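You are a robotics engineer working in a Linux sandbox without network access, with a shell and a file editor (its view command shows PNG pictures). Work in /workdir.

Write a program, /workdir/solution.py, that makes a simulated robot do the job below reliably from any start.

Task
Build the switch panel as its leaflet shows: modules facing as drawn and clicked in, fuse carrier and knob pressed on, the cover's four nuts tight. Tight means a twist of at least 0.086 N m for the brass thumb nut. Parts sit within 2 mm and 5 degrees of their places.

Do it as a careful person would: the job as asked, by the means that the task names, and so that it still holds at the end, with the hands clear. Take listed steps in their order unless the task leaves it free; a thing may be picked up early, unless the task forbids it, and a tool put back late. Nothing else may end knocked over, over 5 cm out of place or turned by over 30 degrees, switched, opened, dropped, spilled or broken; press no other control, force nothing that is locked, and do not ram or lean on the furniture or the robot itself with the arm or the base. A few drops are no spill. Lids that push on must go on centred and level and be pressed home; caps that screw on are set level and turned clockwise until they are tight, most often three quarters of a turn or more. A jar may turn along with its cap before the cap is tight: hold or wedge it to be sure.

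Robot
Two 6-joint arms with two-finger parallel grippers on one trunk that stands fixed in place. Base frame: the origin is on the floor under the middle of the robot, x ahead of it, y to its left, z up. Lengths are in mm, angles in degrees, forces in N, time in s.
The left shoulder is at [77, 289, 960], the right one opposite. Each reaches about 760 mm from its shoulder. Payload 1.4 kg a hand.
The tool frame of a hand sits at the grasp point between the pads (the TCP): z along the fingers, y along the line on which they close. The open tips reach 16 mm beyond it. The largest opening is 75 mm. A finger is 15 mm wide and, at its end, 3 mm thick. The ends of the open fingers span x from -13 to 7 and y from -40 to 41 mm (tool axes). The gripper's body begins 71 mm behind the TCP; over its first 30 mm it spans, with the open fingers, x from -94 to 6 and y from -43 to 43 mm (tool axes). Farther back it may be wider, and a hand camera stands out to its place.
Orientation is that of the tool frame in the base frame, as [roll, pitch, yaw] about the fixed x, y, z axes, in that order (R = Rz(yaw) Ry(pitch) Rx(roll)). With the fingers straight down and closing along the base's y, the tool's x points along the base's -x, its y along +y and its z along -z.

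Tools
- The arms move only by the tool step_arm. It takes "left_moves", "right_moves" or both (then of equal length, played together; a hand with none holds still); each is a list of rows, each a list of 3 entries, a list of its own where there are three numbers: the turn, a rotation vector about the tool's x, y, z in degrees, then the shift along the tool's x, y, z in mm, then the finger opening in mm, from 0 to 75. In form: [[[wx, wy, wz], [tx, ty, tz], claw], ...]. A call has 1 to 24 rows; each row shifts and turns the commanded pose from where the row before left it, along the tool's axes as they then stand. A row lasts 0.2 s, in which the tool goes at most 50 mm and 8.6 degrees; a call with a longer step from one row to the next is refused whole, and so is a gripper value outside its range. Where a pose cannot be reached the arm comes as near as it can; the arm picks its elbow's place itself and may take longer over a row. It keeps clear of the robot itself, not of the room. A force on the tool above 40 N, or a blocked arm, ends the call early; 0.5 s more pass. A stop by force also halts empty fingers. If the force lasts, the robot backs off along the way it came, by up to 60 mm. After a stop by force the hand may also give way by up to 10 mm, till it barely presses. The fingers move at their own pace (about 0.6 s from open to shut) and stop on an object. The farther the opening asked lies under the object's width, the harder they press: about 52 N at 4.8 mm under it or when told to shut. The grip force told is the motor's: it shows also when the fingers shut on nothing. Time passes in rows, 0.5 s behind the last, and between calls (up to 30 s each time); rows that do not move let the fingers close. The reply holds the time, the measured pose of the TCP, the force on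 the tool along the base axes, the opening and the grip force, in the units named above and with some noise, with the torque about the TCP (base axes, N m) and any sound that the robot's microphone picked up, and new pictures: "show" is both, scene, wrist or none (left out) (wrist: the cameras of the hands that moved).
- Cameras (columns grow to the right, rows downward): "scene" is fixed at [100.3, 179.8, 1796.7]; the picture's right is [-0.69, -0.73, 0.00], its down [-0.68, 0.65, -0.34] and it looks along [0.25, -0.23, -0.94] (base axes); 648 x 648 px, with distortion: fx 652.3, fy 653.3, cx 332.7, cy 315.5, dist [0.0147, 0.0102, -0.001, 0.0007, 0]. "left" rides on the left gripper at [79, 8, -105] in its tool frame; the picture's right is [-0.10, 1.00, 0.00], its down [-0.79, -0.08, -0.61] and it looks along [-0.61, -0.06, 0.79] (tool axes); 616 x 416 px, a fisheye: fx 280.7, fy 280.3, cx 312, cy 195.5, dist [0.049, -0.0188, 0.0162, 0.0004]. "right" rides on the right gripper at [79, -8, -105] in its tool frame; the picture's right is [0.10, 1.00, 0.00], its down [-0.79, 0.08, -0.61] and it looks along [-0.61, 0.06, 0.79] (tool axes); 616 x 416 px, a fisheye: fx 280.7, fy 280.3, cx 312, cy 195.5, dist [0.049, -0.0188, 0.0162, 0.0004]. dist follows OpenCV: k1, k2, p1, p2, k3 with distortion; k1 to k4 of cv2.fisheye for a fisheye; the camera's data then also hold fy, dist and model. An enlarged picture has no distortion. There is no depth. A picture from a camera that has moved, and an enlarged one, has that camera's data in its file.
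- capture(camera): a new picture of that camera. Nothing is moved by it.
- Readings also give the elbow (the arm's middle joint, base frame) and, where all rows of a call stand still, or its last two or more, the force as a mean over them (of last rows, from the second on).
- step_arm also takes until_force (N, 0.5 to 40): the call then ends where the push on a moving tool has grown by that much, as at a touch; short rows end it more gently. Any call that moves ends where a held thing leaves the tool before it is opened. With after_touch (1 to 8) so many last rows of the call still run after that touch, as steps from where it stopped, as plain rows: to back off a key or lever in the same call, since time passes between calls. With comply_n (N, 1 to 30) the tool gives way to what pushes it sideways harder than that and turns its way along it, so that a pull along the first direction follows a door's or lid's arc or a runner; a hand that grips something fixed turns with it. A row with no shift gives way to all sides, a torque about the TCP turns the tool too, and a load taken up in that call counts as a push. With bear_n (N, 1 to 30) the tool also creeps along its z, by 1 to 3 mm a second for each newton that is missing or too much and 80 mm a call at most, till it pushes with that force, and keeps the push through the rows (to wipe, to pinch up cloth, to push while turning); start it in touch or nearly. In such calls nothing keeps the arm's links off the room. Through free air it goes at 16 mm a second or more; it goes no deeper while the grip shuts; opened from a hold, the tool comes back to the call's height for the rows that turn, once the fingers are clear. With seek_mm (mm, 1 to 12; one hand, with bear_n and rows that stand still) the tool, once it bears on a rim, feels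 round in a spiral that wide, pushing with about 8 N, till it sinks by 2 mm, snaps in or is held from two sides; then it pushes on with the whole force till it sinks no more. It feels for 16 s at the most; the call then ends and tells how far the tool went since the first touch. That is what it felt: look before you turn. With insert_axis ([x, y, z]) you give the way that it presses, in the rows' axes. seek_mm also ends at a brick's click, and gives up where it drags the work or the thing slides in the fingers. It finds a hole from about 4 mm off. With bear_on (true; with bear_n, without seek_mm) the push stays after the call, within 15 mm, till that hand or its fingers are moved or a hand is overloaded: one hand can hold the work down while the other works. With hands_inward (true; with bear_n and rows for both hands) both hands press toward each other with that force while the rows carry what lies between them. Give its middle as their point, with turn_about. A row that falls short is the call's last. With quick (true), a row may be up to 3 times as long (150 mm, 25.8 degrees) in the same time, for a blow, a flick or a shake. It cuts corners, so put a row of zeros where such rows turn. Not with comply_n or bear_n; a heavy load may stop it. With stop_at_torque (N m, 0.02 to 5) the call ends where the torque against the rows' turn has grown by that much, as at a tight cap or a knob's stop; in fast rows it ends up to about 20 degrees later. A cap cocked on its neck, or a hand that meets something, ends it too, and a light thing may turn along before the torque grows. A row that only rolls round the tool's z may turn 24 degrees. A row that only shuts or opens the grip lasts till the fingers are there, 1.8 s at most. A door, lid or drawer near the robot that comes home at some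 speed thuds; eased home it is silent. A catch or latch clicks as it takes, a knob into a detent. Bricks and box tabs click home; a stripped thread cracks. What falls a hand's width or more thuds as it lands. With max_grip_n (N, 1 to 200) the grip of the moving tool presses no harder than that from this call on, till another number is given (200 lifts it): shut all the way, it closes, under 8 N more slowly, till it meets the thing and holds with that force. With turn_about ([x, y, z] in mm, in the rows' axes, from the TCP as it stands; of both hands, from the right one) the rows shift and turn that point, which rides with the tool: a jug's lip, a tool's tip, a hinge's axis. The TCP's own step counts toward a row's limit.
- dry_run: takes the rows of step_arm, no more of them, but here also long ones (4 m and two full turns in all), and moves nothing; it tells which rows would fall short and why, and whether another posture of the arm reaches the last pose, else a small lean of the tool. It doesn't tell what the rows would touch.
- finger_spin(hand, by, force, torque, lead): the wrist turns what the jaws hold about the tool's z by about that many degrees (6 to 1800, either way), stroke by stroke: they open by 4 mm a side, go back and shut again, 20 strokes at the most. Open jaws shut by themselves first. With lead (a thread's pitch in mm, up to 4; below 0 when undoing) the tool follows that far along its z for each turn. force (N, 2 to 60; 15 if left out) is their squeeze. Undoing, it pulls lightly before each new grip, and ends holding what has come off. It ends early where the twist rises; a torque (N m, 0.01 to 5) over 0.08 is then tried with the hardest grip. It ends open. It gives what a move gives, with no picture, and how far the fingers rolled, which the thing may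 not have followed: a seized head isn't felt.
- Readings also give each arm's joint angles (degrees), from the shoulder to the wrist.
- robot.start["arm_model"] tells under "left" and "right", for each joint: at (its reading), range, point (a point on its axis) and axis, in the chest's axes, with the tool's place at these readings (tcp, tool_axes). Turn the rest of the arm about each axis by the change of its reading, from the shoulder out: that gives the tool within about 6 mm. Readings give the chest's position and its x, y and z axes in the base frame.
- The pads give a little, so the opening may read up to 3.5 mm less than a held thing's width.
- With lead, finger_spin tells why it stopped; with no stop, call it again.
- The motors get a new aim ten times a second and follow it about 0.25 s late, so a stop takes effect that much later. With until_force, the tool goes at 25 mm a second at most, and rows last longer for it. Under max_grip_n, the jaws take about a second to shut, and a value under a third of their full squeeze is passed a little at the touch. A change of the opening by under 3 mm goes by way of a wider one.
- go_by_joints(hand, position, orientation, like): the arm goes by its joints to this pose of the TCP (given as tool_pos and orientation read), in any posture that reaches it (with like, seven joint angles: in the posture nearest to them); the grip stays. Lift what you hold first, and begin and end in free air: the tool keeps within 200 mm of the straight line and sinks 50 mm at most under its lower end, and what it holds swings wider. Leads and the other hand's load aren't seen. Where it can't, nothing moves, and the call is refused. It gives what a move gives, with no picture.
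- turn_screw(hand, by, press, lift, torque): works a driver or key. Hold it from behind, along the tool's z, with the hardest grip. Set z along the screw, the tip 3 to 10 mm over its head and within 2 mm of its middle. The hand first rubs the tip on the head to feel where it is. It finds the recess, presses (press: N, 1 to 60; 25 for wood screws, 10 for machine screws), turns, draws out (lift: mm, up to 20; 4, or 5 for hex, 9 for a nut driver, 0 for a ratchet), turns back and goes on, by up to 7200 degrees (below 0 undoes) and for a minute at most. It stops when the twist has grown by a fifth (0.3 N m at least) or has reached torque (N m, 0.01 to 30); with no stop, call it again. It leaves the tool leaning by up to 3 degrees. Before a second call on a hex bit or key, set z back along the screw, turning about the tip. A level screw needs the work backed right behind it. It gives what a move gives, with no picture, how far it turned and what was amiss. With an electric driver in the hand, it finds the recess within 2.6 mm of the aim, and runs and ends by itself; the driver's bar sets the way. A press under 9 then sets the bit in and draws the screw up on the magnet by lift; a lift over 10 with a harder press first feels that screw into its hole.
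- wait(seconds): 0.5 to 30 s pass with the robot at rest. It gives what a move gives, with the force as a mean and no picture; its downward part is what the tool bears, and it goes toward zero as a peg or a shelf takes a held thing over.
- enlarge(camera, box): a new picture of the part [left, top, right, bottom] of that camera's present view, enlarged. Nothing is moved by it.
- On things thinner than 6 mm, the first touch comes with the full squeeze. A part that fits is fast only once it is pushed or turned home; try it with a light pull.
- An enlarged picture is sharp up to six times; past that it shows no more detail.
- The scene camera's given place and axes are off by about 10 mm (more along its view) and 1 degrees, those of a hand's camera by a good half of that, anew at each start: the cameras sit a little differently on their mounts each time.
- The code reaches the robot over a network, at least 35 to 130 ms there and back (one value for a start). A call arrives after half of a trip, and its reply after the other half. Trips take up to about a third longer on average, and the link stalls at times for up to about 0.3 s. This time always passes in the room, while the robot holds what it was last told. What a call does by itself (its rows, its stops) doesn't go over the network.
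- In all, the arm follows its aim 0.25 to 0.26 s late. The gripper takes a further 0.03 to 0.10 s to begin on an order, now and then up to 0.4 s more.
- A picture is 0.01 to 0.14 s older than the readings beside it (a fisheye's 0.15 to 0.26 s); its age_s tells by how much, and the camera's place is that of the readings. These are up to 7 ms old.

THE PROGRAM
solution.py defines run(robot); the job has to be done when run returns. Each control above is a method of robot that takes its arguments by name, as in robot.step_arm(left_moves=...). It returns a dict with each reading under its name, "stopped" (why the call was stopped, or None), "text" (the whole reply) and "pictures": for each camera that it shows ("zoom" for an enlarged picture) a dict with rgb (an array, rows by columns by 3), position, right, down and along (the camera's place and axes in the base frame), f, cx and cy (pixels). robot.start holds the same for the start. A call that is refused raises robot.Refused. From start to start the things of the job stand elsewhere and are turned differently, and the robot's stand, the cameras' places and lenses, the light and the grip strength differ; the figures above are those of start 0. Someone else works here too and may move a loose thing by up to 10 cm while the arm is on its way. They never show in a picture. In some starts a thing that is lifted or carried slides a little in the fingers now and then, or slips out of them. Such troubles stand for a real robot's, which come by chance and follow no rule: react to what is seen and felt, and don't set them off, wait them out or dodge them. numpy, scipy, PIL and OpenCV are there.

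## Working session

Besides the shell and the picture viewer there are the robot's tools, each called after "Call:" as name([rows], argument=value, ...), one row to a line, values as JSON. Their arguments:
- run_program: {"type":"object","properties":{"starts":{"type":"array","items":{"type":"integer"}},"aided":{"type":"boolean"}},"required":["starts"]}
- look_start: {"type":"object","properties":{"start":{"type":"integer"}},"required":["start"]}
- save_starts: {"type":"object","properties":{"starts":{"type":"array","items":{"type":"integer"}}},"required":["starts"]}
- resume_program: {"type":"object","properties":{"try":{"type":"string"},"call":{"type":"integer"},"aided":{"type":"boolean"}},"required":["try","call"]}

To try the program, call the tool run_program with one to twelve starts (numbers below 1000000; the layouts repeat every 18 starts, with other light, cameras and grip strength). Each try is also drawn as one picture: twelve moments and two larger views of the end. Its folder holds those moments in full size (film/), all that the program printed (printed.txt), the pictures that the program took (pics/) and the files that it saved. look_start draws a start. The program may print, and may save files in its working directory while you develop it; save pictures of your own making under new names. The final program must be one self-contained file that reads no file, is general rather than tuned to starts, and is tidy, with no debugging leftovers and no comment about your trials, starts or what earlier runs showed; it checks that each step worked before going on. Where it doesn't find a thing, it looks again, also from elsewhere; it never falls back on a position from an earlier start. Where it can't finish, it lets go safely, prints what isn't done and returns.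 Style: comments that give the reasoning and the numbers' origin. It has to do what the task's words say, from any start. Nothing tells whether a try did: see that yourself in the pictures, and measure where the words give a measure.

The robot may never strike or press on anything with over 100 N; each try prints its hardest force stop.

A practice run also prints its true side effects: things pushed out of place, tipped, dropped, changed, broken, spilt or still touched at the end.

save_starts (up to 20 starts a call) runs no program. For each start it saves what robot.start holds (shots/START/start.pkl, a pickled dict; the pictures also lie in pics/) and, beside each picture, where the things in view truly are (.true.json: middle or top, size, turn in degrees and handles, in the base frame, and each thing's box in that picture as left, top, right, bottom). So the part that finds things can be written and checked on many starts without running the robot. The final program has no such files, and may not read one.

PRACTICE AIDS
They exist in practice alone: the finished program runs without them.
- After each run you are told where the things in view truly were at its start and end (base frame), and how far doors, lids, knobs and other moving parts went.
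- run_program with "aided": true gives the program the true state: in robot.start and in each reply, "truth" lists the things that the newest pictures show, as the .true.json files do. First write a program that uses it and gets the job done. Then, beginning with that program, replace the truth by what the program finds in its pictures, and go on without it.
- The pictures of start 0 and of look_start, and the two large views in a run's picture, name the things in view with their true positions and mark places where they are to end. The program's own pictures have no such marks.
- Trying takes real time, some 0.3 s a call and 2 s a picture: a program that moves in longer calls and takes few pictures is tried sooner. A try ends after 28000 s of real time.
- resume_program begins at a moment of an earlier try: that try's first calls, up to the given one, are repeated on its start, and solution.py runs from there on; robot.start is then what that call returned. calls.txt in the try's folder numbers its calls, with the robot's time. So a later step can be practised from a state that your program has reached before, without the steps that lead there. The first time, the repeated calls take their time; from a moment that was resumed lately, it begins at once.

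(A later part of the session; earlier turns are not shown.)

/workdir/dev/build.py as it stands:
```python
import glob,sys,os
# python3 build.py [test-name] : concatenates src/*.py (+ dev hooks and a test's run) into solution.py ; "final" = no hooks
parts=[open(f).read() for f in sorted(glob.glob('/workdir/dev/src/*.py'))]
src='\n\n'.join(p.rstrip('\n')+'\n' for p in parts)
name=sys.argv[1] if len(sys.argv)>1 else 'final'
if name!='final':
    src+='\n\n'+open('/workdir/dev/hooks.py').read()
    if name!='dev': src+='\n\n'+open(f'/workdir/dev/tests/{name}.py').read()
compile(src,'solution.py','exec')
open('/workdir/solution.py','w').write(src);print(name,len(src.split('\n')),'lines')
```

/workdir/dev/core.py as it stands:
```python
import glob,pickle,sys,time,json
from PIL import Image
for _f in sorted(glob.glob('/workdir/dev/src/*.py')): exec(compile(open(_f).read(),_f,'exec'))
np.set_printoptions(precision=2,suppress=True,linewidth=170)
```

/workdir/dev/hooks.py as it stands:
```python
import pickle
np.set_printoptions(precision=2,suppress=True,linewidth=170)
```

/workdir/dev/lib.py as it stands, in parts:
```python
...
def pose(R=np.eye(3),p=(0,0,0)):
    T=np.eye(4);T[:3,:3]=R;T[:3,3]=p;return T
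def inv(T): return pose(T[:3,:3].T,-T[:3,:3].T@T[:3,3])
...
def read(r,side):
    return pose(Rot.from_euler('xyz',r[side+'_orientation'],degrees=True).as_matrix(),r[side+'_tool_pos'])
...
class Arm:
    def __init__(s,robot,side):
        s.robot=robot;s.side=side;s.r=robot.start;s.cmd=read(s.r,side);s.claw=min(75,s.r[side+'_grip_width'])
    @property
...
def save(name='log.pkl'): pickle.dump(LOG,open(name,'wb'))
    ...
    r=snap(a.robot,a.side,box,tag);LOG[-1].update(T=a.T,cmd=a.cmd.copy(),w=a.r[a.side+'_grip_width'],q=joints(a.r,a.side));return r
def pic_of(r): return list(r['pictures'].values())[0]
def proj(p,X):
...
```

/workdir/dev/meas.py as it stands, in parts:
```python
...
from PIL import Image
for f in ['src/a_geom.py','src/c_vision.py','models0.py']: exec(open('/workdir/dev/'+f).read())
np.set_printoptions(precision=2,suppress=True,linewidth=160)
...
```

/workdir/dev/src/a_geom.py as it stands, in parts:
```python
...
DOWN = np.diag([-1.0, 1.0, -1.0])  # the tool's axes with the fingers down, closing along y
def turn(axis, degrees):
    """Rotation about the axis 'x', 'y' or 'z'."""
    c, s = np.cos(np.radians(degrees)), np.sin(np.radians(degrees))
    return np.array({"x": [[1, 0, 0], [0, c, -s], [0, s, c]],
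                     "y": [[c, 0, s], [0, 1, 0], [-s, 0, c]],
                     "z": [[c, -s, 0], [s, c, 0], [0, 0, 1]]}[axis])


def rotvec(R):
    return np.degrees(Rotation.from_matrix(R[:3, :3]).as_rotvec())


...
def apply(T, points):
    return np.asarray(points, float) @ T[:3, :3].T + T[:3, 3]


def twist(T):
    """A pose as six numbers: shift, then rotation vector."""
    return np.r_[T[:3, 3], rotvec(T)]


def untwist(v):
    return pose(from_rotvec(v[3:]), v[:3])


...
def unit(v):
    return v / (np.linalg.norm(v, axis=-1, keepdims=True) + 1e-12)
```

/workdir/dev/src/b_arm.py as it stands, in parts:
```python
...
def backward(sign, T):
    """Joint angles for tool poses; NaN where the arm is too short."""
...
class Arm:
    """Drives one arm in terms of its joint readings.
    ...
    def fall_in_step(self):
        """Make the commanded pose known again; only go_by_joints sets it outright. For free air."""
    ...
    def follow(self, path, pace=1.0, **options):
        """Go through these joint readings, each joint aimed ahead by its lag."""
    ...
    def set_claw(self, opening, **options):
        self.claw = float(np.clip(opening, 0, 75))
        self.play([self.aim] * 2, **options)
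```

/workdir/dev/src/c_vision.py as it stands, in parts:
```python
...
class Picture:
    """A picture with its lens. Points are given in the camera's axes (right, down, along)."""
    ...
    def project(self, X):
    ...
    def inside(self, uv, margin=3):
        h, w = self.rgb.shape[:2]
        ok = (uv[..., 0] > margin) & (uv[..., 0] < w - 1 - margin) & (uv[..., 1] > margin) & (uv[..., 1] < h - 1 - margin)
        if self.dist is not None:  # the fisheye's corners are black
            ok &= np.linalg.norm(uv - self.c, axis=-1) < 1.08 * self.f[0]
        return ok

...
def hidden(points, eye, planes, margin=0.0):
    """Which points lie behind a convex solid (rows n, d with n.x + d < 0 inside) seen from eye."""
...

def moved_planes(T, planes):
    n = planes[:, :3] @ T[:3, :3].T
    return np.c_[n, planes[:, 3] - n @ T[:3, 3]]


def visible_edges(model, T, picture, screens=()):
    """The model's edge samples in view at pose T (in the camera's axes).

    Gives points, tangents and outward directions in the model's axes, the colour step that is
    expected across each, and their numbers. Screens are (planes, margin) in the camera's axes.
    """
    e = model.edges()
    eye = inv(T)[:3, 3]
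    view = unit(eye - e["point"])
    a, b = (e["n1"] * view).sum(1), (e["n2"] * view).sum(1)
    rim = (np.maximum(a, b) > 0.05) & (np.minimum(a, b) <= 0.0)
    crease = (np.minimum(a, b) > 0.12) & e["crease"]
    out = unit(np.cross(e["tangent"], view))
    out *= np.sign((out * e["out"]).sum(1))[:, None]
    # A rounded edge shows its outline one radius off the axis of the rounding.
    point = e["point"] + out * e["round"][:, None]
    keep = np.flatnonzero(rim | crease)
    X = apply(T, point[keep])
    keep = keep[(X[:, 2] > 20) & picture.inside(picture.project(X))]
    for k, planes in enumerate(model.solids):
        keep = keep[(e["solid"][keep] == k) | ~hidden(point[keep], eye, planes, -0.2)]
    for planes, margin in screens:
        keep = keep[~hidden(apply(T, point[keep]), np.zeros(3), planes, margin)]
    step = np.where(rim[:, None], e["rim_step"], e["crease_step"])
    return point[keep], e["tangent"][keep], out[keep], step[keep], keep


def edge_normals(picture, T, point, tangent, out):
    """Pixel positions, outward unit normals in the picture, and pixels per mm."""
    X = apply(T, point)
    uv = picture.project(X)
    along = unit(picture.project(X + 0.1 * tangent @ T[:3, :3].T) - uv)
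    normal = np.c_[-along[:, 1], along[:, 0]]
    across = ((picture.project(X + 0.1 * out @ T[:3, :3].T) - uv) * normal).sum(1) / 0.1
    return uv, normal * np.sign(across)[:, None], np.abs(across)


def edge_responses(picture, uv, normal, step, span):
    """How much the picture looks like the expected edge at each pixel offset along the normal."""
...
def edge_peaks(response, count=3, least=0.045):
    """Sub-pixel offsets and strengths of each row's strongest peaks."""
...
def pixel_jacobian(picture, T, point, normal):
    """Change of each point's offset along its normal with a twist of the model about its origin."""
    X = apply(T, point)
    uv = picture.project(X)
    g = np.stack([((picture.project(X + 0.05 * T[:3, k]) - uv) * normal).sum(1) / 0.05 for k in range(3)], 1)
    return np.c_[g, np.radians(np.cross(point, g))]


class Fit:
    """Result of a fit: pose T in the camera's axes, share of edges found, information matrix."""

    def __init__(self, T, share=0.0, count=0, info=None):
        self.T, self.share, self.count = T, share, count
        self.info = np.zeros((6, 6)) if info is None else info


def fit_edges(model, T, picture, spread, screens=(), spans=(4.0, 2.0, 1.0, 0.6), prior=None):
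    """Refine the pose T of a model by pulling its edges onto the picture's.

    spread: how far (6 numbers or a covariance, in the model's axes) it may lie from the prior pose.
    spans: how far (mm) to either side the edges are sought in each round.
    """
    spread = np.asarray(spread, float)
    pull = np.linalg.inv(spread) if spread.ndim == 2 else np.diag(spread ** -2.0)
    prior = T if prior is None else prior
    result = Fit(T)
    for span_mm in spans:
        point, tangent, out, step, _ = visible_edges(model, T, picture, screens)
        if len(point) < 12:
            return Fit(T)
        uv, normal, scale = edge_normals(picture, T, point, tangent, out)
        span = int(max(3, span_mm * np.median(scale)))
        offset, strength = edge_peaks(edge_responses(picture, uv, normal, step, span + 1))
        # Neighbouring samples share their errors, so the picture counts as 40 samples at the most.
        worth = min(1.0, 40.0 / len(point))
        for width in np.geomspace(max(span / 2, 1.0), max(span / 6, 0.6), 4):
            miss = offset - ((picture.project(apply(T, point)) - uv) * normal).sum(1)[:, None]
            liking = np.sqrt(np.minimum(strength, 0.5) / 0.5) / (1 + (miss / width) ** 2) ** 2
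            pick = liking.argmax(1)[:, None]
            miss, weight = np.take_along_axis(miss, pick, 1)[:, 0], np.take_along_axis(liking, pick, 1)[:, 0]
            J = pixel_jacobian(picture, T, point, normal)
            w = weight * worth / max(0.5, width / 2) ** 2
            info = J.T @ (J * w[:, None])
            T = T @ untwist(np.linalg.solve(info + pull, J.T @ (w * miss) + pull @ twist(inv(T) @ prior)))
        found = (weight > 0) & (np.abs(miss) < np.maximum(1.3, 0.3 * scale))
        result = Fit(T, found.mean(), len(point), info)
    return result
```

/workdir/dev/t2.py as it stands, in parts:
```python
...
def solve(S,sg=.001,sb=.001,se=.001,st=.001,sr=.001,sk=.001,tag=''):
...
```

View /workdir/dev/v/a.png

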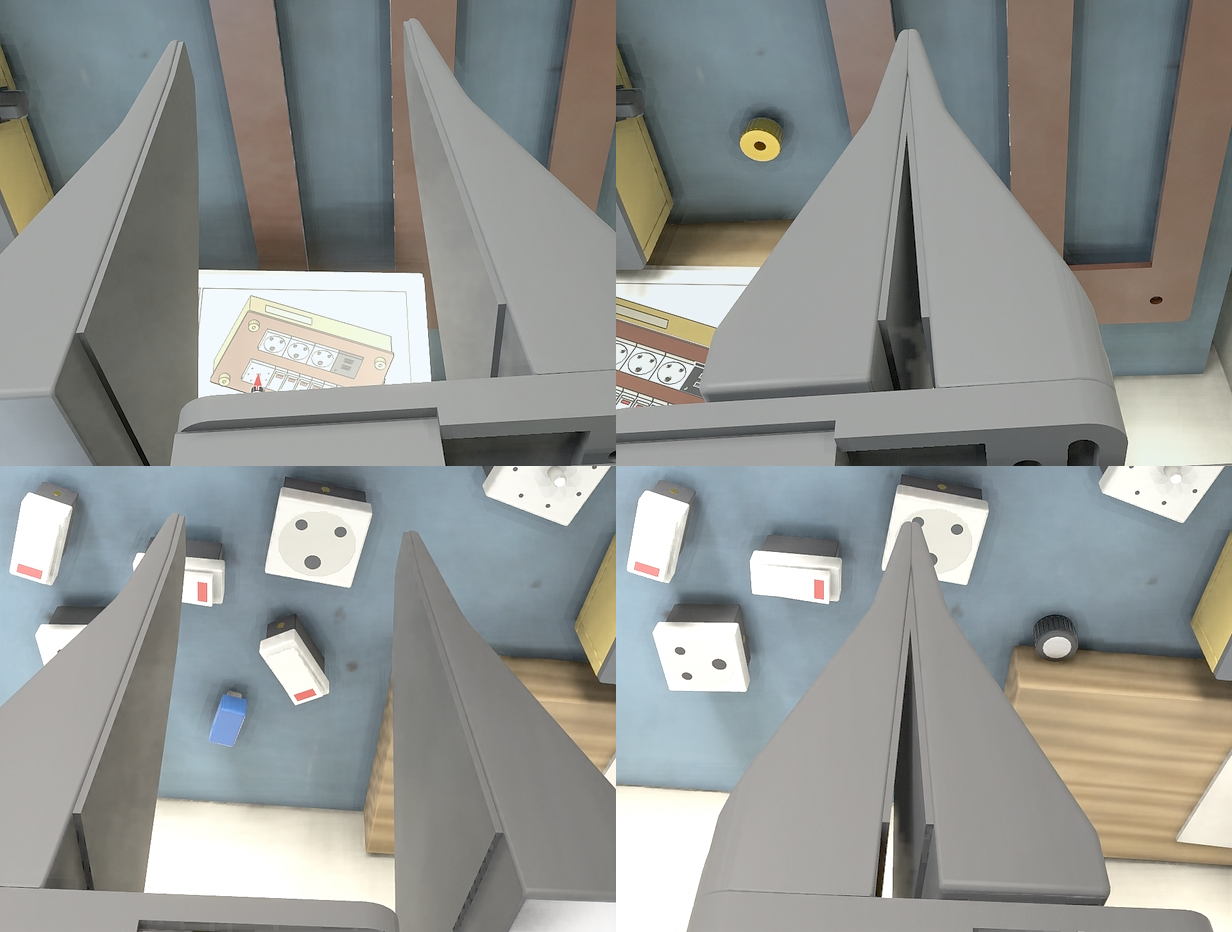

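```bash
cd /workdir/dev; python3 - <<'EOF'
import re
s=open('src/a_geom.py').read()
s=s.replace('''    return np.degrees(Rotation.from_matrix(R[:3, :3]).as_rotvec())''','''    return np.degrees(cv2.Rodrigues(np.ascontiguousarray(R[:3, :3]))[0][:, 0])''')
open('src/a_geom.py','w').write(s)
s=open('src/c_vision.py').read()
a=s.index('def visible_edges');b=s.index('def edge_normals')
s=s[:a]+'''def visible_edges(model, T, picture, screens=()):
    """The model's edge samples in view at pose T (in the camera's axes).

    Gives points, tangents and outward directions in the model's axes, and the colour step that is
    expected across each. Screens are solids in the camera's axes that may hide them.
    """
    e = model.edges
    eye = inv(T)[:3, 3]
    view = unit(eye - e["point"])
    a, b = (e["n1"] * view).sum(1), (e["n2"] * view).sum(1)
    rim = (np.maximum(a, b) > 0.05) & (np.minimum(a, b) <= 0.0)
    crease = (np.minimum(a, b) > 0.12) & e["crease"]
    out = unit(np.cross(e["tangent"], view))
    out *= np.sign((out * e["out"]).sum(1))[:, None]
    # A rounded edge shows its outline one radius off the axis of the rounding.
    point = e["point"] + out * e["radius"][:, None]
    keep = np.flatnonzero(rim | crease)
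    X = apply(T, point[keep])
    keep = keep[(X[:, 2] > 20) & picture.inside(picture.project(X))]
    for k, planes in enumerate(model.solids):
        keep = keep[(e["solid"][keep] == k) | ~hidden(point[keep], eye, planes, -0.2)]
    for planes in screens:
        keep = keep[~hidden(apply(T, point[keep]), np.zeros(3), planes)]
    keep = keep[np.linspace(0, len(keep) - 1, min(len(keep), 450)).astype(int)]
    step = np.where(rim[:, None], e["rim_step"], e["crease_step"])
    return point[keep], e["tangent"][keep], out[keep], step[keep]


'''+s[b:]
s=s.replace('''def moved_planes(T, planes):
    n = planes[:, :3] @ T[:3, :3].T
    return np.c_[n, planes[:, 3] - n @ T[:3, 3]]''','''def moved_solid(T, planes, margin=0.0):
    """A convex solid put at pose T and grown by a margin."""
    n = planes[:, :3] @ T[:3, :3].T
    return np.c_[n, planes[:, 3] - n @ T[:3, 3] - margin]''')
a=s.index('class Fit:')
s=s[:a]+'''class Fit:
    """A model's pose T in the camera's axes, with the share and number of edge samples found.

    info and gradient are the normal equations that the picture alone gives at T.
    """

    def __init__(self, T, share=0.0, count=0, info=None, gradient=None):
        self.T, self.share, self.count, self.info, self.gradient = T, share, count, info, gradient


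def fit_edges(model, T, picture, spread, screens=(), spans=(4.0, 2.0, 1.0, 0.6), prior=None):
    """Refine the pose T of a model by pulling its edges onto the picture's.

    spread: how far (6 numbers or a covariance, in the model's axes) it may lie from the prior pose.
    spans: how far (mm) to either side the edges are sought in each round.
    """
    spread = np.asarray(spread, float)
    pull = np.linalg.inv(spread) if spread.ndim == 2 else np.diag(spread ** -2.0)
    prior = T if prior is None else prior
    for span_mm in spans:
        point, tangent, out, step = visible_edges(model, T, picture, screens)
        if len(point) < 12:
            return Fit(T)
        uv, normal, scale = edge_normals(picture, T, point, tangent, out)
        span = int(max(3, span_mm * np.median(scale)))
        offset, strength = edge_peaks(edge_responses(picture, uv, normal, step, span + 1))
        J = pixel_jacobian(picture, T, point, normal)
        # Neighbouring samples share their errors, so the picture counts as 40 samples at the most.
        worth = min(1.0, 40.0 / len(point))
        for width in np.geomspace(max(span / 2, 1.0), max(span / 6, 0.6), 4):
            miss = offset - ((picture.project(apply(T, point)) - uv) * normal).sum(1)[:, None]
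            liking = np.sqrt(np.minimum(strength, 0.5) / 0.5) / (1 + (miss / width) ** 2) ** 2
            pick = liking.argmax(1)[:, None]
            miss, weight = np.take_along_axis(miss, pick, 1)[:, 0], np.take_along_axis(liking, pick, 1)[:, 0]
            w = weight * worth / max(0.5, width / 2) ** 2
            info, gradient = J.T @ (J * w[:, None]), J.T @ (w * miss)
            change = np.linalg.solve(info + pull, gradient + pull @ twist(inv(T) @ prior))
            T = T @ untwist(change)
    found = (weight > 0) & (np.abs(miss) < np.maximum(1.3, 0.3 * scale))
    return Fit(T, found.mean(), found.sum(), info, gradient - info @ change)
'''
open('src/c_vision.py','w').write(s)
EOF
cat > src/d_models.py <<'EOF'
# ----------------------------------------------------------------------------------------------
# Shapes of the things (measured in enlarged pictures). A thing's origin is the middle of its
# underside; x runs to the right and y upward in the leaflet's drawing.
# ----------------------------------------------------------------------------------------------

# How the colour (red, green, blue) inside an edge differs from that outside.
BRIGHT, ANY = unit(np.ones(3)), np.zeros(3)
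DARK, RED, WARM, BLUER = -BRIGHT, unit(np.array([0.0, -1, -1])), unit(np.array([1.0, 0, -1])), np.array([0.0, 0, 1])
UP = np.array([0.0, 0, 1])


def rectangle(width, length, x=0.0, y=0.0):
    return np.array([[-width, -length], [width, -length], [width, length], [-width, length]]) / 2 + [x, y]


def circle(diameter, x=0.0, y=0.0, corners=24):
    a = np.arange(corners) * 2 * np.pi / corners
    return np.c_[np.cos(a), np.sin(a)] * diameter / 2 + [x, y]


def at(outline, z):
    return np.c_[outline, np.zeros(len(outline)) + z]


def hull(points):
    return np.unique(ConvexHull(points).equations.round(6), axis=0)


class Model:
    """Edge samples for fitting, and the convex solids that hide what lies behind them."""

    VECTORS = ("tangent", "n1", "n2", "out")

    def __init__(self, spacing=1.5):
        self.spacing, self.edges, self.solids, self.corners = spacing, {}, [], []

    def extend(self, edges):
        self.edges = {name: np.concatenate([self.edges[name], column]) if self.edges else column
                      for name, column in edges.items()}

    def line(self, a, b, n1, n2, out, rim_step, crease_step=None, radius=0.0, solid=-1):
        """An edge between faces with the normals n1 and n2. It shows as a rim where only one of
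        them is in view, and (given a crease_step) as a crease where both are."""
        count = max(1, round(np.linalg.norm(b - a) / self.spacing))
        edge = dict(tangent=unit(b - a), n1=n1, n2=n2, out=out, rim_step=rim_step, crease=crease_step is not None,
                    crease_step=ANY if crease_step is None else crease_step, radius=radius, solid=solid)
        self.extend({"point": a + np.outer((np.arange(count) + 0.5) / count, b - a),
                     **{name: np.array([value] * count) for name, value in edge.items()}})

    def mark(self, ring, step):
        """A patch of another colour on a face."""
        n = unit(np.cross(ring[1] - ring[0], ring[2] - ring[1]))
        for a, b in zip(ring, np.roll(ring, -1, 0)):
            self.line(a, b, n, n, np.cross(b - a, n), step, step)

    def solid(self, corners):
        self.solids.append(hull(corners))
        self.corners.append(corners)
        return len(self.solids) - 1

    def block(self, outline, low, high, step, radius=0.0, bottom=True, sides=True):
        """An upright prism whose edges are rounded by radius."""
        lo, hi = at(outline, low), at(outline, high)
        solid = self.solid(np.r_[lo, hi])
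        up = unit(np.cross(hi[1] - hi[0], hi[2] - hi[1]))
        side = unit(np.cross(np.roll(lo, -1, 0) - lo, UP))
        before = np.roll(side, 1, 0)
        inward = -(side + before) / (1 + (side * before).sum(1))[:, None] * radius
        lo, hi = lo + inward + UP * radius, hi + inward - UP * radius
        for i, j in zip(range(len(lo)), np.roll(range(len(lo)), -1)):
            self.line(hi[i], hi[j], up, side[i], up + side[i], step, None, radius, solid)
            if bottom:
                self.line(lo[i], lo[j], -UP, side[i], side[i] - UP, step, None, radius, solid)
            if sides:
                self.line(lo[i], hi[i], side[i], before[i], side[i] + before[i], step, None, radius, solid)

    def hole(self, outline, low, high, step, crease_step=None, solid=0):
        """An opening through a solid; without low only its upper rim counts."""
        hi = at(outline, high)
        for a, b in zip(hi, np.roll(hi, -1, 0)):
            wall = unit(np.cross(UP, b - a))
            self.line(a, b, UP, wall, UP + wall, step, crease_step, solid=solid)
            if low is not None:
                drop = UP * (high - low)
                self.line(a - drop, b - drop, -UP, wall, wall - UP, step, solid=solid)

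    def add(self, other, T):
        """Make another model, put at pose T, a part of this one."""
        edges = {name: column @ T[:3, :3].T if name in self.VECTORS else column for name, column in other.edges.items()}
        edges["point"] = apply(T, edges["point"])
        edges["solid"] = np.where(edges["solid"] < 0, -1, edges["solid"] + len(self.solids))
        self.extend(edges)
        self.solids += [moved_solid(T, planes) for planes in other.solids]
        self.corners += [apply(T, corners) for corners in other.corners]


TABLE = 740.0  # height of the table's top
DECK = 49.0  # height of the base's deck
ROW, PITCH = 37.0, 22.5  # the two rows of slots lie this far off the middle; width of one place
STUDS = [(119.0 * a, 66.0 * b) for a, b in ((-1, -1), (1, 1), (1, -1), (-1, 1))]  # crosswise
STUD_HEIGHT, COVER_THICKNESS, COVER_REST, COVER_BAR = 12.0, 4.0, 12.0, 26.8
BODY, FLANGE = 20.0, 30.0  # a module's body ends, and its flange on top of it, at these heights
NARROW, WIDE, LENGTH = 21.7, 44.2, 45.0  # a flange's size

# The leaflet's steps 2 to 6: which module goes where on the deck.
LEAFLET = ([(kind, (place - 3.5) * PITCH, ROW) for place, kind in enumerate(["fuse base", "lamp"] + ["rocker"] * 4)]
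           + [("dimmer", 3 * PITCH, ROW)]
           + [(kind, (2 * place - 3) * PITCH, -ROW) for place, kind in enumerate(["usb"] + ["socket"] * 3)])
WIDTH = {"fuse base": NARROW, "lamp": NARROW, "rocker": NARROW, "dimmer": WIDE, "usb": WIDE, "socket": WIDE}


def base_model():
    model = Model(4.0)
    model.block(rectangle(270, 165), DECK - 4, DECK, ANY, bottom=False, sides=False)
    for kind, x, y in LEAFLET:
        model.hole(rectangle(WIDTH[kind] - 2.4, 38.8, x, y), DECK - 4, DECK, BLUER)
    model.solid(np.r_[at(rectangle(268, 163), 0), at(rectangle(268, 163), DECK - 4.5)])
    model.spacing = 1.5
    for x, y in STUDS:
        model.block(circle(5, x, y, 12), DECK, DECK + STUD_HEIGHT, BRIGHT, bottom=False)
    return model


def cover_model():
    model = Model(4.0)
    model.block(rectangle(277.5, 173), 0, COVER_THICKNESS, WARM, sides=False)
    for y in (-ROW, ROW):
        model.hole(rectangle(181.5, 2 * ROW - COVER_BAR, 0, y), 0, COVER_THICKNESS, WARM)
    # The windows leave five bars to hide things; the plate as a whole does not.
    model.solids, model.corners = [], []
    model.edges["solid"][:] = -1
    for bar in [rectangle(48, 173, x, 0) for x in (-114.7, 114.7)] + [rectangle(182, 25.8, 0, y) for y in (-73.6, 0, 73.6)]:
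        model.solid(np.r_[at(bar, 0.5), at(bar, COVER_THICKNESS - 0.5)])
    return model


def part_model(kind):
    model = Model()
    if kind == "carrier":
        model.block(rectangle(16, 32), 9, 22, -WARM, 1.5)
        model.block(rectangle(10, 22.4), 0, 9, ANY, bottom=False)
    elif kind == "knob":
        model.block(circle(24), 0, 15, DARK, 1.5)
        model.mark(at(circle(15.5), 15), BRIGHT)
    elif kind == "nut":
        model.block(circle(19), 4, 14, WARM, 0.5)
        model.block(circle(12), 0, 4, WARM)
        model.hole(circle(6, corners=12), None, 14, ANY)
    else:
        plain = kind in ("usb", "fuse base")  # dark and mid grey; the other flanges are white
        model.block(rectangle(WIDTH[kind], LENGTH), BODY, FLANGE, ANY if plain else BRIGHT, 0.4 if kind == "fuse base" else 1.1)
        model.block(rectangle(WIDTH[kind] - 3.2, 38), 1.5, BODY, DARK, bottom=False)
    if kind == "fuse base":
        model.hole(rectangle(10.5, 23.2), None, FLANGE, BRIGHT)
    elif kind == "lamp":
        model.block(rectangle(14, 26), FLANGE - 2, FLANGE + 3, RED, 1.0, bottom=False, sides=False)
    elif kind == "rocker":
        key, mark = rectangle(17, 36), rectangle(12, 5, 0, -13)
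        model.solid(np.r_[at(key, FLANGE), at(key, 33.2 - key[:, 1] / 9.5)])
        model.mark(at(mark, 33.5 - mark[:, 1] / 9.5), RED)
    elif kind == "dimmer":
        model.solid(np.r_[at(circle(6, corners=8), FLANGE), at(circle(6, corners=8), FLANGE + 10)])
        for angle in np.radians([-120, -72, -24, 24, 72, 120]):
            model.mark(at(circle(2.1, 17.5 * np.sin(angle), 17.5 * np.cos(angle), 8), FLANGE), DARK)
    elif kind == "usb":
        model.mark(at(circle(3.4, 15.2, 15.7, 12), FLANGE), BRIGHT)
        for y in (4, -10):
            model.mark(at(rectangle(15, 7, 0, y), FLANGE), BRIGHT)
    elif kind == "socket":
        for diameter, x, y in ((8.2, 0, 10.5), (6, -9.5, -9.5), (6, 9.5, -9.5)):
            model.mark(at(circle(diameter, x, y, 14), FLANGE), DARK)
    return model
EOF
cat > t.py <<'EOF'
from core import *
import lib
L=pickle.load(open('../runs/007_start16/log.pkl','rb'))
V=[]
for i in range(32,40):
    l=L[i];pic=Picture(list(l['r']['pictures'].values())[0]);V.append(dict(pic=pic,w=l['w'],h=int(l['cam']=='right'),X=inv(l['T'])@pic.told))
for h in(0,1): print(V[4*h]['X'])
# nodes: outer edge (x=6.5): thickness,z ; slant edge
p0=np.array([1.5,16, 3,13, 7,-4, 19,-35,  -3.5,-50,-21.,0])
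def pts(p,w,n=None):
    P=[];Tn=[];O=[]
    for s in(-1,1):
        g=w/2+p[11]
        nodes=[(-50*0+p[9],g+1.2,p[10]),(p[8],g,16),(6.5,g,16),(6.5,g+p[0],16),(6.5,g+p[2],p[3]),(6.5,g+p[4],p[5]),(6.5,g+p[6],p[7])]
        nodes=np.array(nodes)*[1,s,1]
        for k,(a,b) in enumerate(zip(nodes,nodes[1:])):
            if k<2 and w<15: continue
            m=[25,7,2,3,12,20][k];u=(np.arange(m)+.5)/m
            P.append(a+np.outer(u,b-a));Tn.append(np.tile(unit(b-a),(m,1)))
    return np.concatenate(P),np.concatenate(Tn)
x=np.r_[p0,np.zeros(12)]
cam=lambda x,v:inv(V[4*v['h']]['X']@untwist(x[12+6*v['h']:][:6]))
for span in(30,20,12,8,5,3,3):
    obs=[]
    for v in V:
        P,t=pts(x,v['w']);T=cam(x,v)
        uv,n,sc=edge_normals(v['pic'],T,P,t,np.cross(t,unit(inv(T)[:3,3]-P)))
        off,st=edge_peaks(edge_responses(v['pic'],uv,n,np.zeros((len(P),3)),span+1))
        st=st*v['pic'].inside(uv)[:,None];obs.append((uv,n,off,st))
    def res(x):
        out=[(x[:12]-p0)/np.array([2]*11+[.3]),x[12:]/np.tile([4,4,4,.5,.5,.5],2)]
        for v,(uv,n,off,st) in zip(V,obs):
            m=off-((v['pic'].project(apply(cam(x,v),pts(x,v['w'])[0]))-uv)*n).sum(1)[:,None]
            m=np.where(st>0,m,99);k=np.abs(m).argmin(1);out.append(m[np.arange(len(k)),k]*(st.max(1)>0))
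        return np.concatenate(out)
    r=least_squares(res,x,loss='cauchy',f_scale=max(.6,span/5));x=r.x
print(x[:12],x[12:18],x[18:],np.median(np.abs(r.fun)))
ims=[]
for v in V[1::2]:
    im=(255*(v['pic'].rgb/255.)**.6).astype(np.uint8)
    for u in v['pic'].project(apply(cam(x,v),pts(x,v['w'])[0])): cv2.circle(im,(int(u[0]*8),int(u[1]*8)),10,(255,0,255),-1,cv2.LINE_AA,3)
    ims.append(im[150:450])
Image.fromarray(np.vstack([np.hstack(ims[:2]),np.hstack(ims[2:])])).save('v/a.png')
EOF
python3 t.py
```

```text
[[  -0.1    -0.79   -0.61   79.61]
 [   1.     -0.08   -0.06    7.97]
 [   0.     -0.61    0.79 -105.13]
 [   0.      0.      0.      1.  ]]
[[   0.1    -0.79   -0.61   79.13]
 [   1.      0.08    0.06   -7.75]
 [  -0.     -0.61    0.79 -105.09]
 [   0.      0.      0.      1.  ]]
[ -0.86  16.     3.11  16.81   6.9  -17.26  13.22 -35.13  -8.1  -43.08 -20.48   0.03] [ 0.89 14.45  1.89  5.89  0.56  0.14] [ 2.38 11.35  0.86  6.97  0.26  0.82] 0.3617194140772352
```

View /workdir/dev/v/a.png

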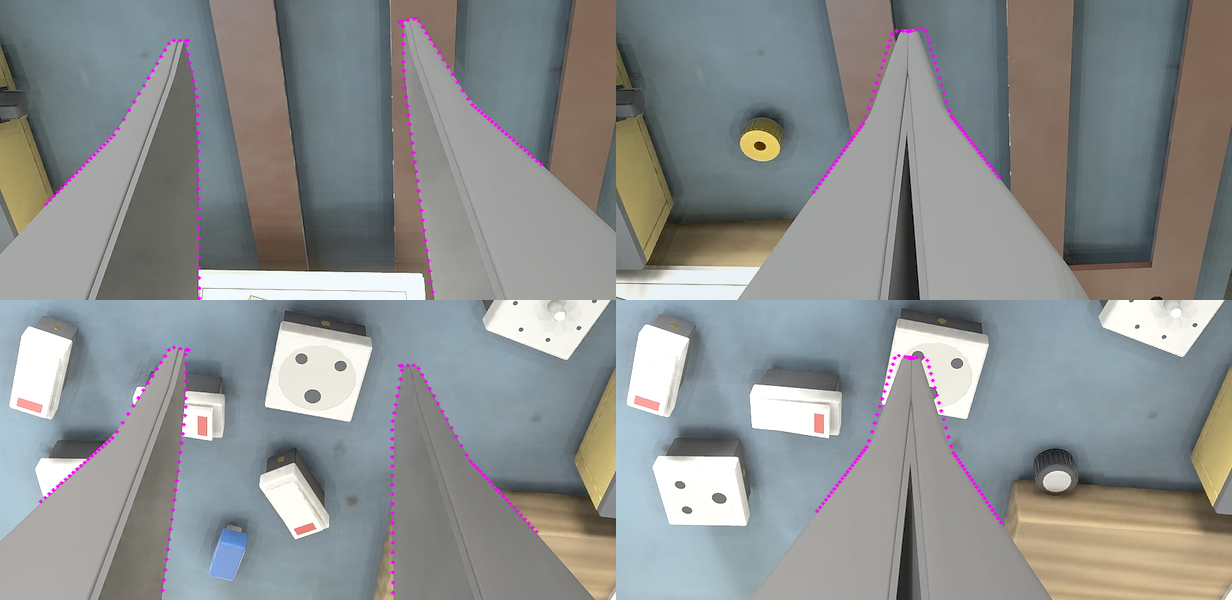

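```bash
cd /workdir/dev; cat > t.py <<'EOF'
from core import *
L=pickle.load(open('../runs/007_start16/log.pkl','rb'))
V=[]
X0={h:None for h in(0,1)}
for i in range(32,40):
    l=L[i];pic=Picture(list(l['r']['pictures'].values())[0]);h=int(l['cam']=='right');V.append(dict(pic=pic,w=l['w'],h=h,X=inv(l['T'])@pic.told,wt=1))
L=pickle.load(open('../runs/010_start3/log.pkl','rb'))
for i in(0,6):
    l=L[i];pic=Picture(list(l['r']['pictures'].values())[0]);V.append(dict(pic=pic,w=l['w'],h=2,X=V[0]['X'],wt=1))
H=3
import lib
for s in range(0,18):
    r=pickle.load(open(f'../shots/{s}/start.pkl','rb'))
    for k in('left','right'):
        pic=Picture(r['pictures'][k]);V.append(dict(pic=pic,w=r[k+'_grip_width'],h=H,X=inv(lib.read(r,k))@pic.told,wt=1));H+=1
N0=np.array([[-50,0.5,-21],[-8,-1,16],[6,-1,16],[6,1,16],[6.5,2,13],[6.5,6,-6],[6.5,16,-35.]])
def pts(N,w):
    P=[];Tn=[]
    for s in(-1,1):
        nodes=(N+[0,w/2,0])*[1,s,1]
        for k,(a,b) in enumerate(zip(nodes,nodes[1:])):
            if k<2 and w<15: continue
            m=[20,7,2,3,12,16][k];u=(np.arange(m)+.5)/m
            P.append(a+np.outer(u,b-a));Tn.append(np.tile(unit(b-a),(m,1)))
    return np.concatenate(P),np.concatenate(Tn)
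N=N0.copy();C=np.zeros((H,6));sig=np.array([4,4,4,.5,.5,.5])
def resid(N,c,v):
    uv,n,off,st=v['obs']
    m=off-((v['pic'].project(apply(inv(v['X']@untwist(c)),pts(N,v['w'])[0]))-uv)*n).sum(1)[:,None]
    m=np.where(st>0,m,99);k=np.abs(m).argmin(1);return m[np.arange(len(k)),k]*(st.max(1)>0)
for it,mm in enumerate((7,6,5,4,3,2,1.5,1,.7,.7)):
    rows=[];A=np.zeros((21+6*H,)*2);b=np.zeros(21+6*H);med=[]
    for v in V:
        P,t=pts(N,v['w']);T=inv(v['X']@untwist(C[v['h']]))
        uv,n,sc=edge_normals(v['pic'],T,P,t,np.cross(t,unit(inv(T)[:3,3]-P)));span=int(max(3,mm*np.median(sc)))
        off,st=edge_peaks(edge_responses(v['pic'],uv,n,np.zeros((len(P),3)),span+1))
        v['obs']=(uv,n,off,st*v['pic'].inside(uv)[:,None]);v['span']=span
    for sub in range(3):
      A[:]=0;b[:]=0;med=[]
      for v in V:
        c=C[v['h']];r=resid(N,c,v);wd=max(.5,v['span']/3)
        J=np.array([(resid(N+.01*e.reshape(7,3),c,v)-r)/.01 for e in np.eye(21)]+[(resid(N,c+.01*e,v)-r)/.01 for e in np.eye(6)]).T
        w=1/(1+(r/wd)**2)**2/wd**2*.4*(np.abs(J).max(1)<100);idx=np.r_[:21,21+6*v['h']:27+6*v['h']]
        A[np.ix_(idx,idx)]+=J.T@(J*w[:,None]);b[idx]-=J.T@(w*r);med.append(np.median(np.abs(r)))
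      pr=np.r_[np.full(21,3.),np.tile(sig,H)]**-2.;x=np.r_[(N-N0).ravel(),C.ravel()]
      d=np.linalg.solve(A+np.diag(pr),b-pr*x);N+=d[:21].reshape(7,3);C+=d[21:].reshape(-1,6)
print(N,np.array(med),C[:3],C.mean(0),C.std(0),sep='\n')
ims=[]
for v in V[1:8:2]:
    im=(255*(v['pic'].rgb/255.)**.6).astype(np.uint8)
    for u in v['pic'].project(apply(inv(v['X']@untwist(C[v['h']])),pts(N,v['w'])[0])): cv2.circle(im,(int(u[0]*8),int(u[1]*8)),10,(255,0,255),-1,cv2.LINE_AA,3)
    ims.append(im[150:400])
Image.fromarray(np.vstack([np.hstack(ims[:2]),np.hstack(ims[2:])])).save('v/a.png')
EOF
time python3 t.py
```

```text
[[-43.37   1.55 -26.75]
 [ -8.24  -0.29  13.8 ]
 [  3.83   0.14  17.1 ]
 [  5.35   1.83  16.27]
 [  5.03   3.04  15.51]
 [  5.35   7.58 -10.99]
 [  5.66  17.17 -34.56]]
[0.16 0.48 0.39 0.   0.38 1.09 0.23 0.   0.13 0.25 0.26 0.25 0.2  0.2  0.21 0.25 0.18 0.26 0.21 0.19 0.14 0.15 0.24 0.16 0.17 0.23 0.27 0.2  0.29 0.1  0.29
 0.13 0.2  0.12 0.19 0.25 0.08 0.22 0.23 0.08 0.19 0.48 0.16 0.44 0.26 0.12]
[[ 1.2   1.03  1.17 -0.1   0.49  0.32]
 [ 2.31 -3.25 -0.02  0.41  0.25  0.42]
 [-1.05  0.12 -4.81 -0.12  0.02 -0.24]]
[ 0.05 -0.24  0.3   0.01  0.06  0.03]
[1.77 2.51 3.6  0.17 0.14 0.26]
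real	0m52.459s
user	0m44.609s
sys	0m0.712s
```

View /workdir/dev/v/a.png

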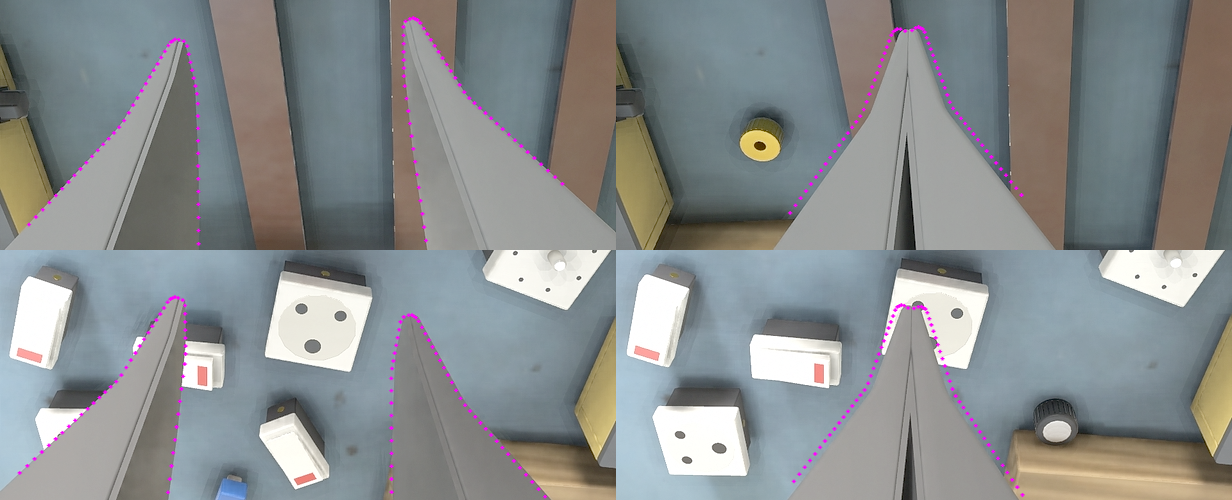

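```bash
cd /workdir/dev; sed -i 's/for i in range(32,40):/for i in (32,33,34,36,37,38):/; s/V\[1:8:2\]/[V[1],V[2],V[3],V[4]]/' t.py; python3 t.py
```

```text
[[-43.3    1.55 -26.76]
 [ -8.1   -0.28  13.85]
 [  3.94   0.15  16.97]
 [  5.46   1.97  16.24]
 [  5.13   3.13  14.97]
 [  5.4    7.62 -11.13]
 [  5.72  17.15 -34.56]]
[0.18 0.58 0.41 0.32 1.08 0.25 0.24 0.24 0.28 0.26 0.21 0.21 0.22 0.27 0.17 0.21 0.2  0.19 0.18 0.16 0.23 0.16 0.18 0.23 0.26 0.21 0.3  0.12 0.24 0.13 0.2
 0.09 0.35 0.25 0.05 0.21 0.2  0.21 0.23 0.49 0.15 0.62 0.29 0.25]
[[ 1.22  1.1   1.03 -0.06  0.48  0.33]
 [ 2.31 -3.19 -0.13  0.45  0.25  0.42]
 [-1.3   0.02 -5.53 -0.17  0.05 -0.19]]
[ 0.03 -0.25  0.34  0.01  0.05  0.03]
[1.73 2.52 3.52 0.17 0.15 0.27]
```

View /workdir/dev/v/a.png

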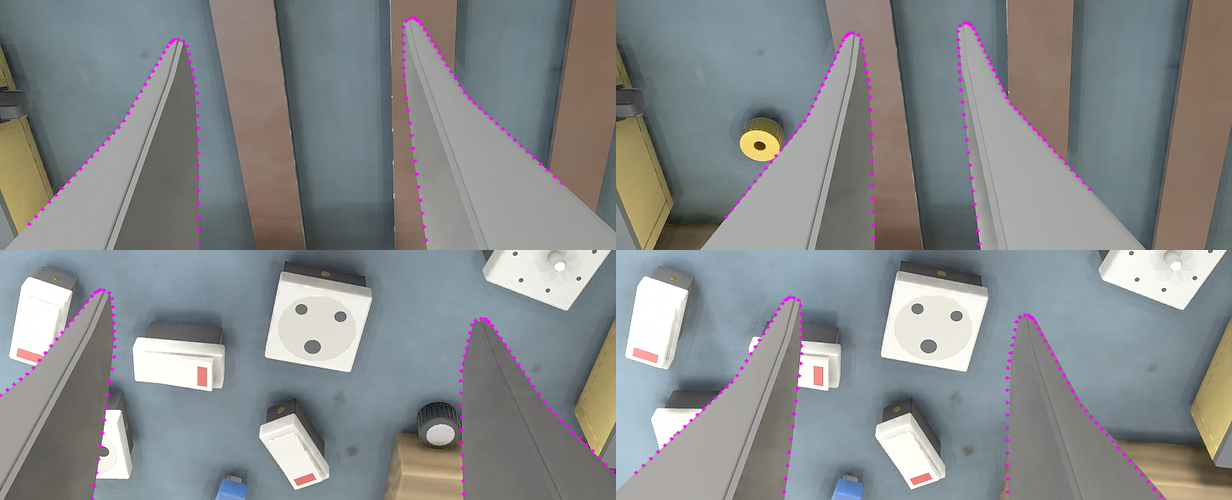

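```bash
cd /workdir/dev; cat >> src/d_models.py <<'EOF'


# The outline of one finger as its camera sees it (tool axes; y from the pad outward): up the
# slanting back edge, round the tip, and down the outside of the straight front.
FINGER_OUTLINE = np.array([[-43.3, 1.55, -26.8], [-8.1, -0.3, 13.85], [3.9, 0.15, 17.0], [5.45, 2.0, 16.2],
                           [5.15, 3.1, 15.0], [5.4, 7.6, -11.1], [5.7, 17.15, -34.6]])
# A finger's body in slices along the tool's z: (z, x of its back edge, thickness).
FINGER_SLICES = ((16.3, -5.0, 3.0), (-11.0, -33.0, 7.7), (-35.0, -58.0, 17.3), (-58.0, -75.0, 25.0))
FINGER_FRONT, FINGER_TIP = 5.7, 16.3


def hand_model(opening):
    model = Model()
    front = np.array([1.0, 0, 0])
    for side in (-1, 1):
        mirror, apart = np.array([1, side, 1]), np.array([0, opening / 2, 0])
        outline = (FINGER_OUTLINE + apart) * mirror
        for a, b in zip(outline, outline[1:]):
            model.line(a, b, front, front, np.cross(b - a, [0.6, 0, -0.8]), ANY, ANY, solid=-2)
        slices = [(np.array([[x, y, z] for x in (back, FINGER_FRONT) for y in (-0.3, thickness)]) + apart) * mirror
                  for z, back, thickness in FINGER_SLICES]
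        for a, b in zip(slices, slices[1:]):
            model.solid(np.r_[a, b])
    model.solid(np.r_[at(rectangle(108, 170, -42), -101), at(rectangle(108, 170, -42), -55)])
    return model
EOF
cat > tests/survey.py <<'EOF'
def dn(p,yaw=0,lean=0): return pose(turn('z',yaw)@turn('y',-lean)@DOWN,p)
POSES={'right':[dn([300,-30,960],0,5),dn([330,-90,930],90,-5),dn([300,-200,940]),dn([300,-390,940]),dn([430,-400,940],0,5),dn([430,-270,940],0,5),dn([430,-140,940],0,5),dn([280,-300,960])],
 'left':[dn([300,80,960],0,5),dn([330,170,930],-90,-5),dn([300,280,940]),dn([420,280,940],0,5)]}
def run(robot):
    R=Arm(robot,'right');L=Arm(robot,'left');D=[]
    for a in(L,R):
        a.fall_in_step();a.follow([backward(a.sign,dn([280,-300*a.sign,960]))]);a.set_claw(75)
    for a in(R,L):
        for i,G in enumerate(POSES[a.side]):
            q=backward(a.sign,G)
            if i==7: a.follow([q]);continue
            a.follow([q,q],show='wrist')
            z=robot.enlarge(camera=a.side,box=[158,0,466,308])
            D.append(dict(side=a.side,q=a.q,sense=a.sense,w=a.width,wide=a.reply['pictures'][a.side],zoom=z['pictures']['zoom'],truth=a.reply.get('truth')))
    pickle.dump(dict(start=robot.start,D=D),open('d.pkl','wb'))
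EOF
python3 - <<'EOF'
from core import *
exec(open('tests/survey.py').read())
for k,s in(('right',1),('left',-1)):
    for G in POSES[k]: print(backward(s,G))
EOF
python3 build.py survey
```

```text
[45.07 23.33 80.21 72.92 93.54 44.96]
[ 44.82  25.82  85.21  72.49  93.54 -45.07]
[ 19.4    7.03 106.25  66.72  90.    19.4 ]
[-17.58   6.35 107.01  66.64  90.   -17.58]
[-14.06  30.3   74.52  70.32  88.79 -14.01]
[ 4.3  27.53 78.7  68.78 90.37  4.28]
[21.83 35.17 66.89 73.29 91.86 21.76]
[  0.    -1.55 110.68  70.87  90.    -0.  ]
[39.24 15.55 90.71 69.86 93.16 39.14]
[ 34.9   14.4  100.79  67.68  94.1  -55.  ]
[  4.03   3.52 110.11  66.38  90.     4.03]
[ 2.94 25.03 82.37 67.61 90.26  2.93]
survey 646 lines
```

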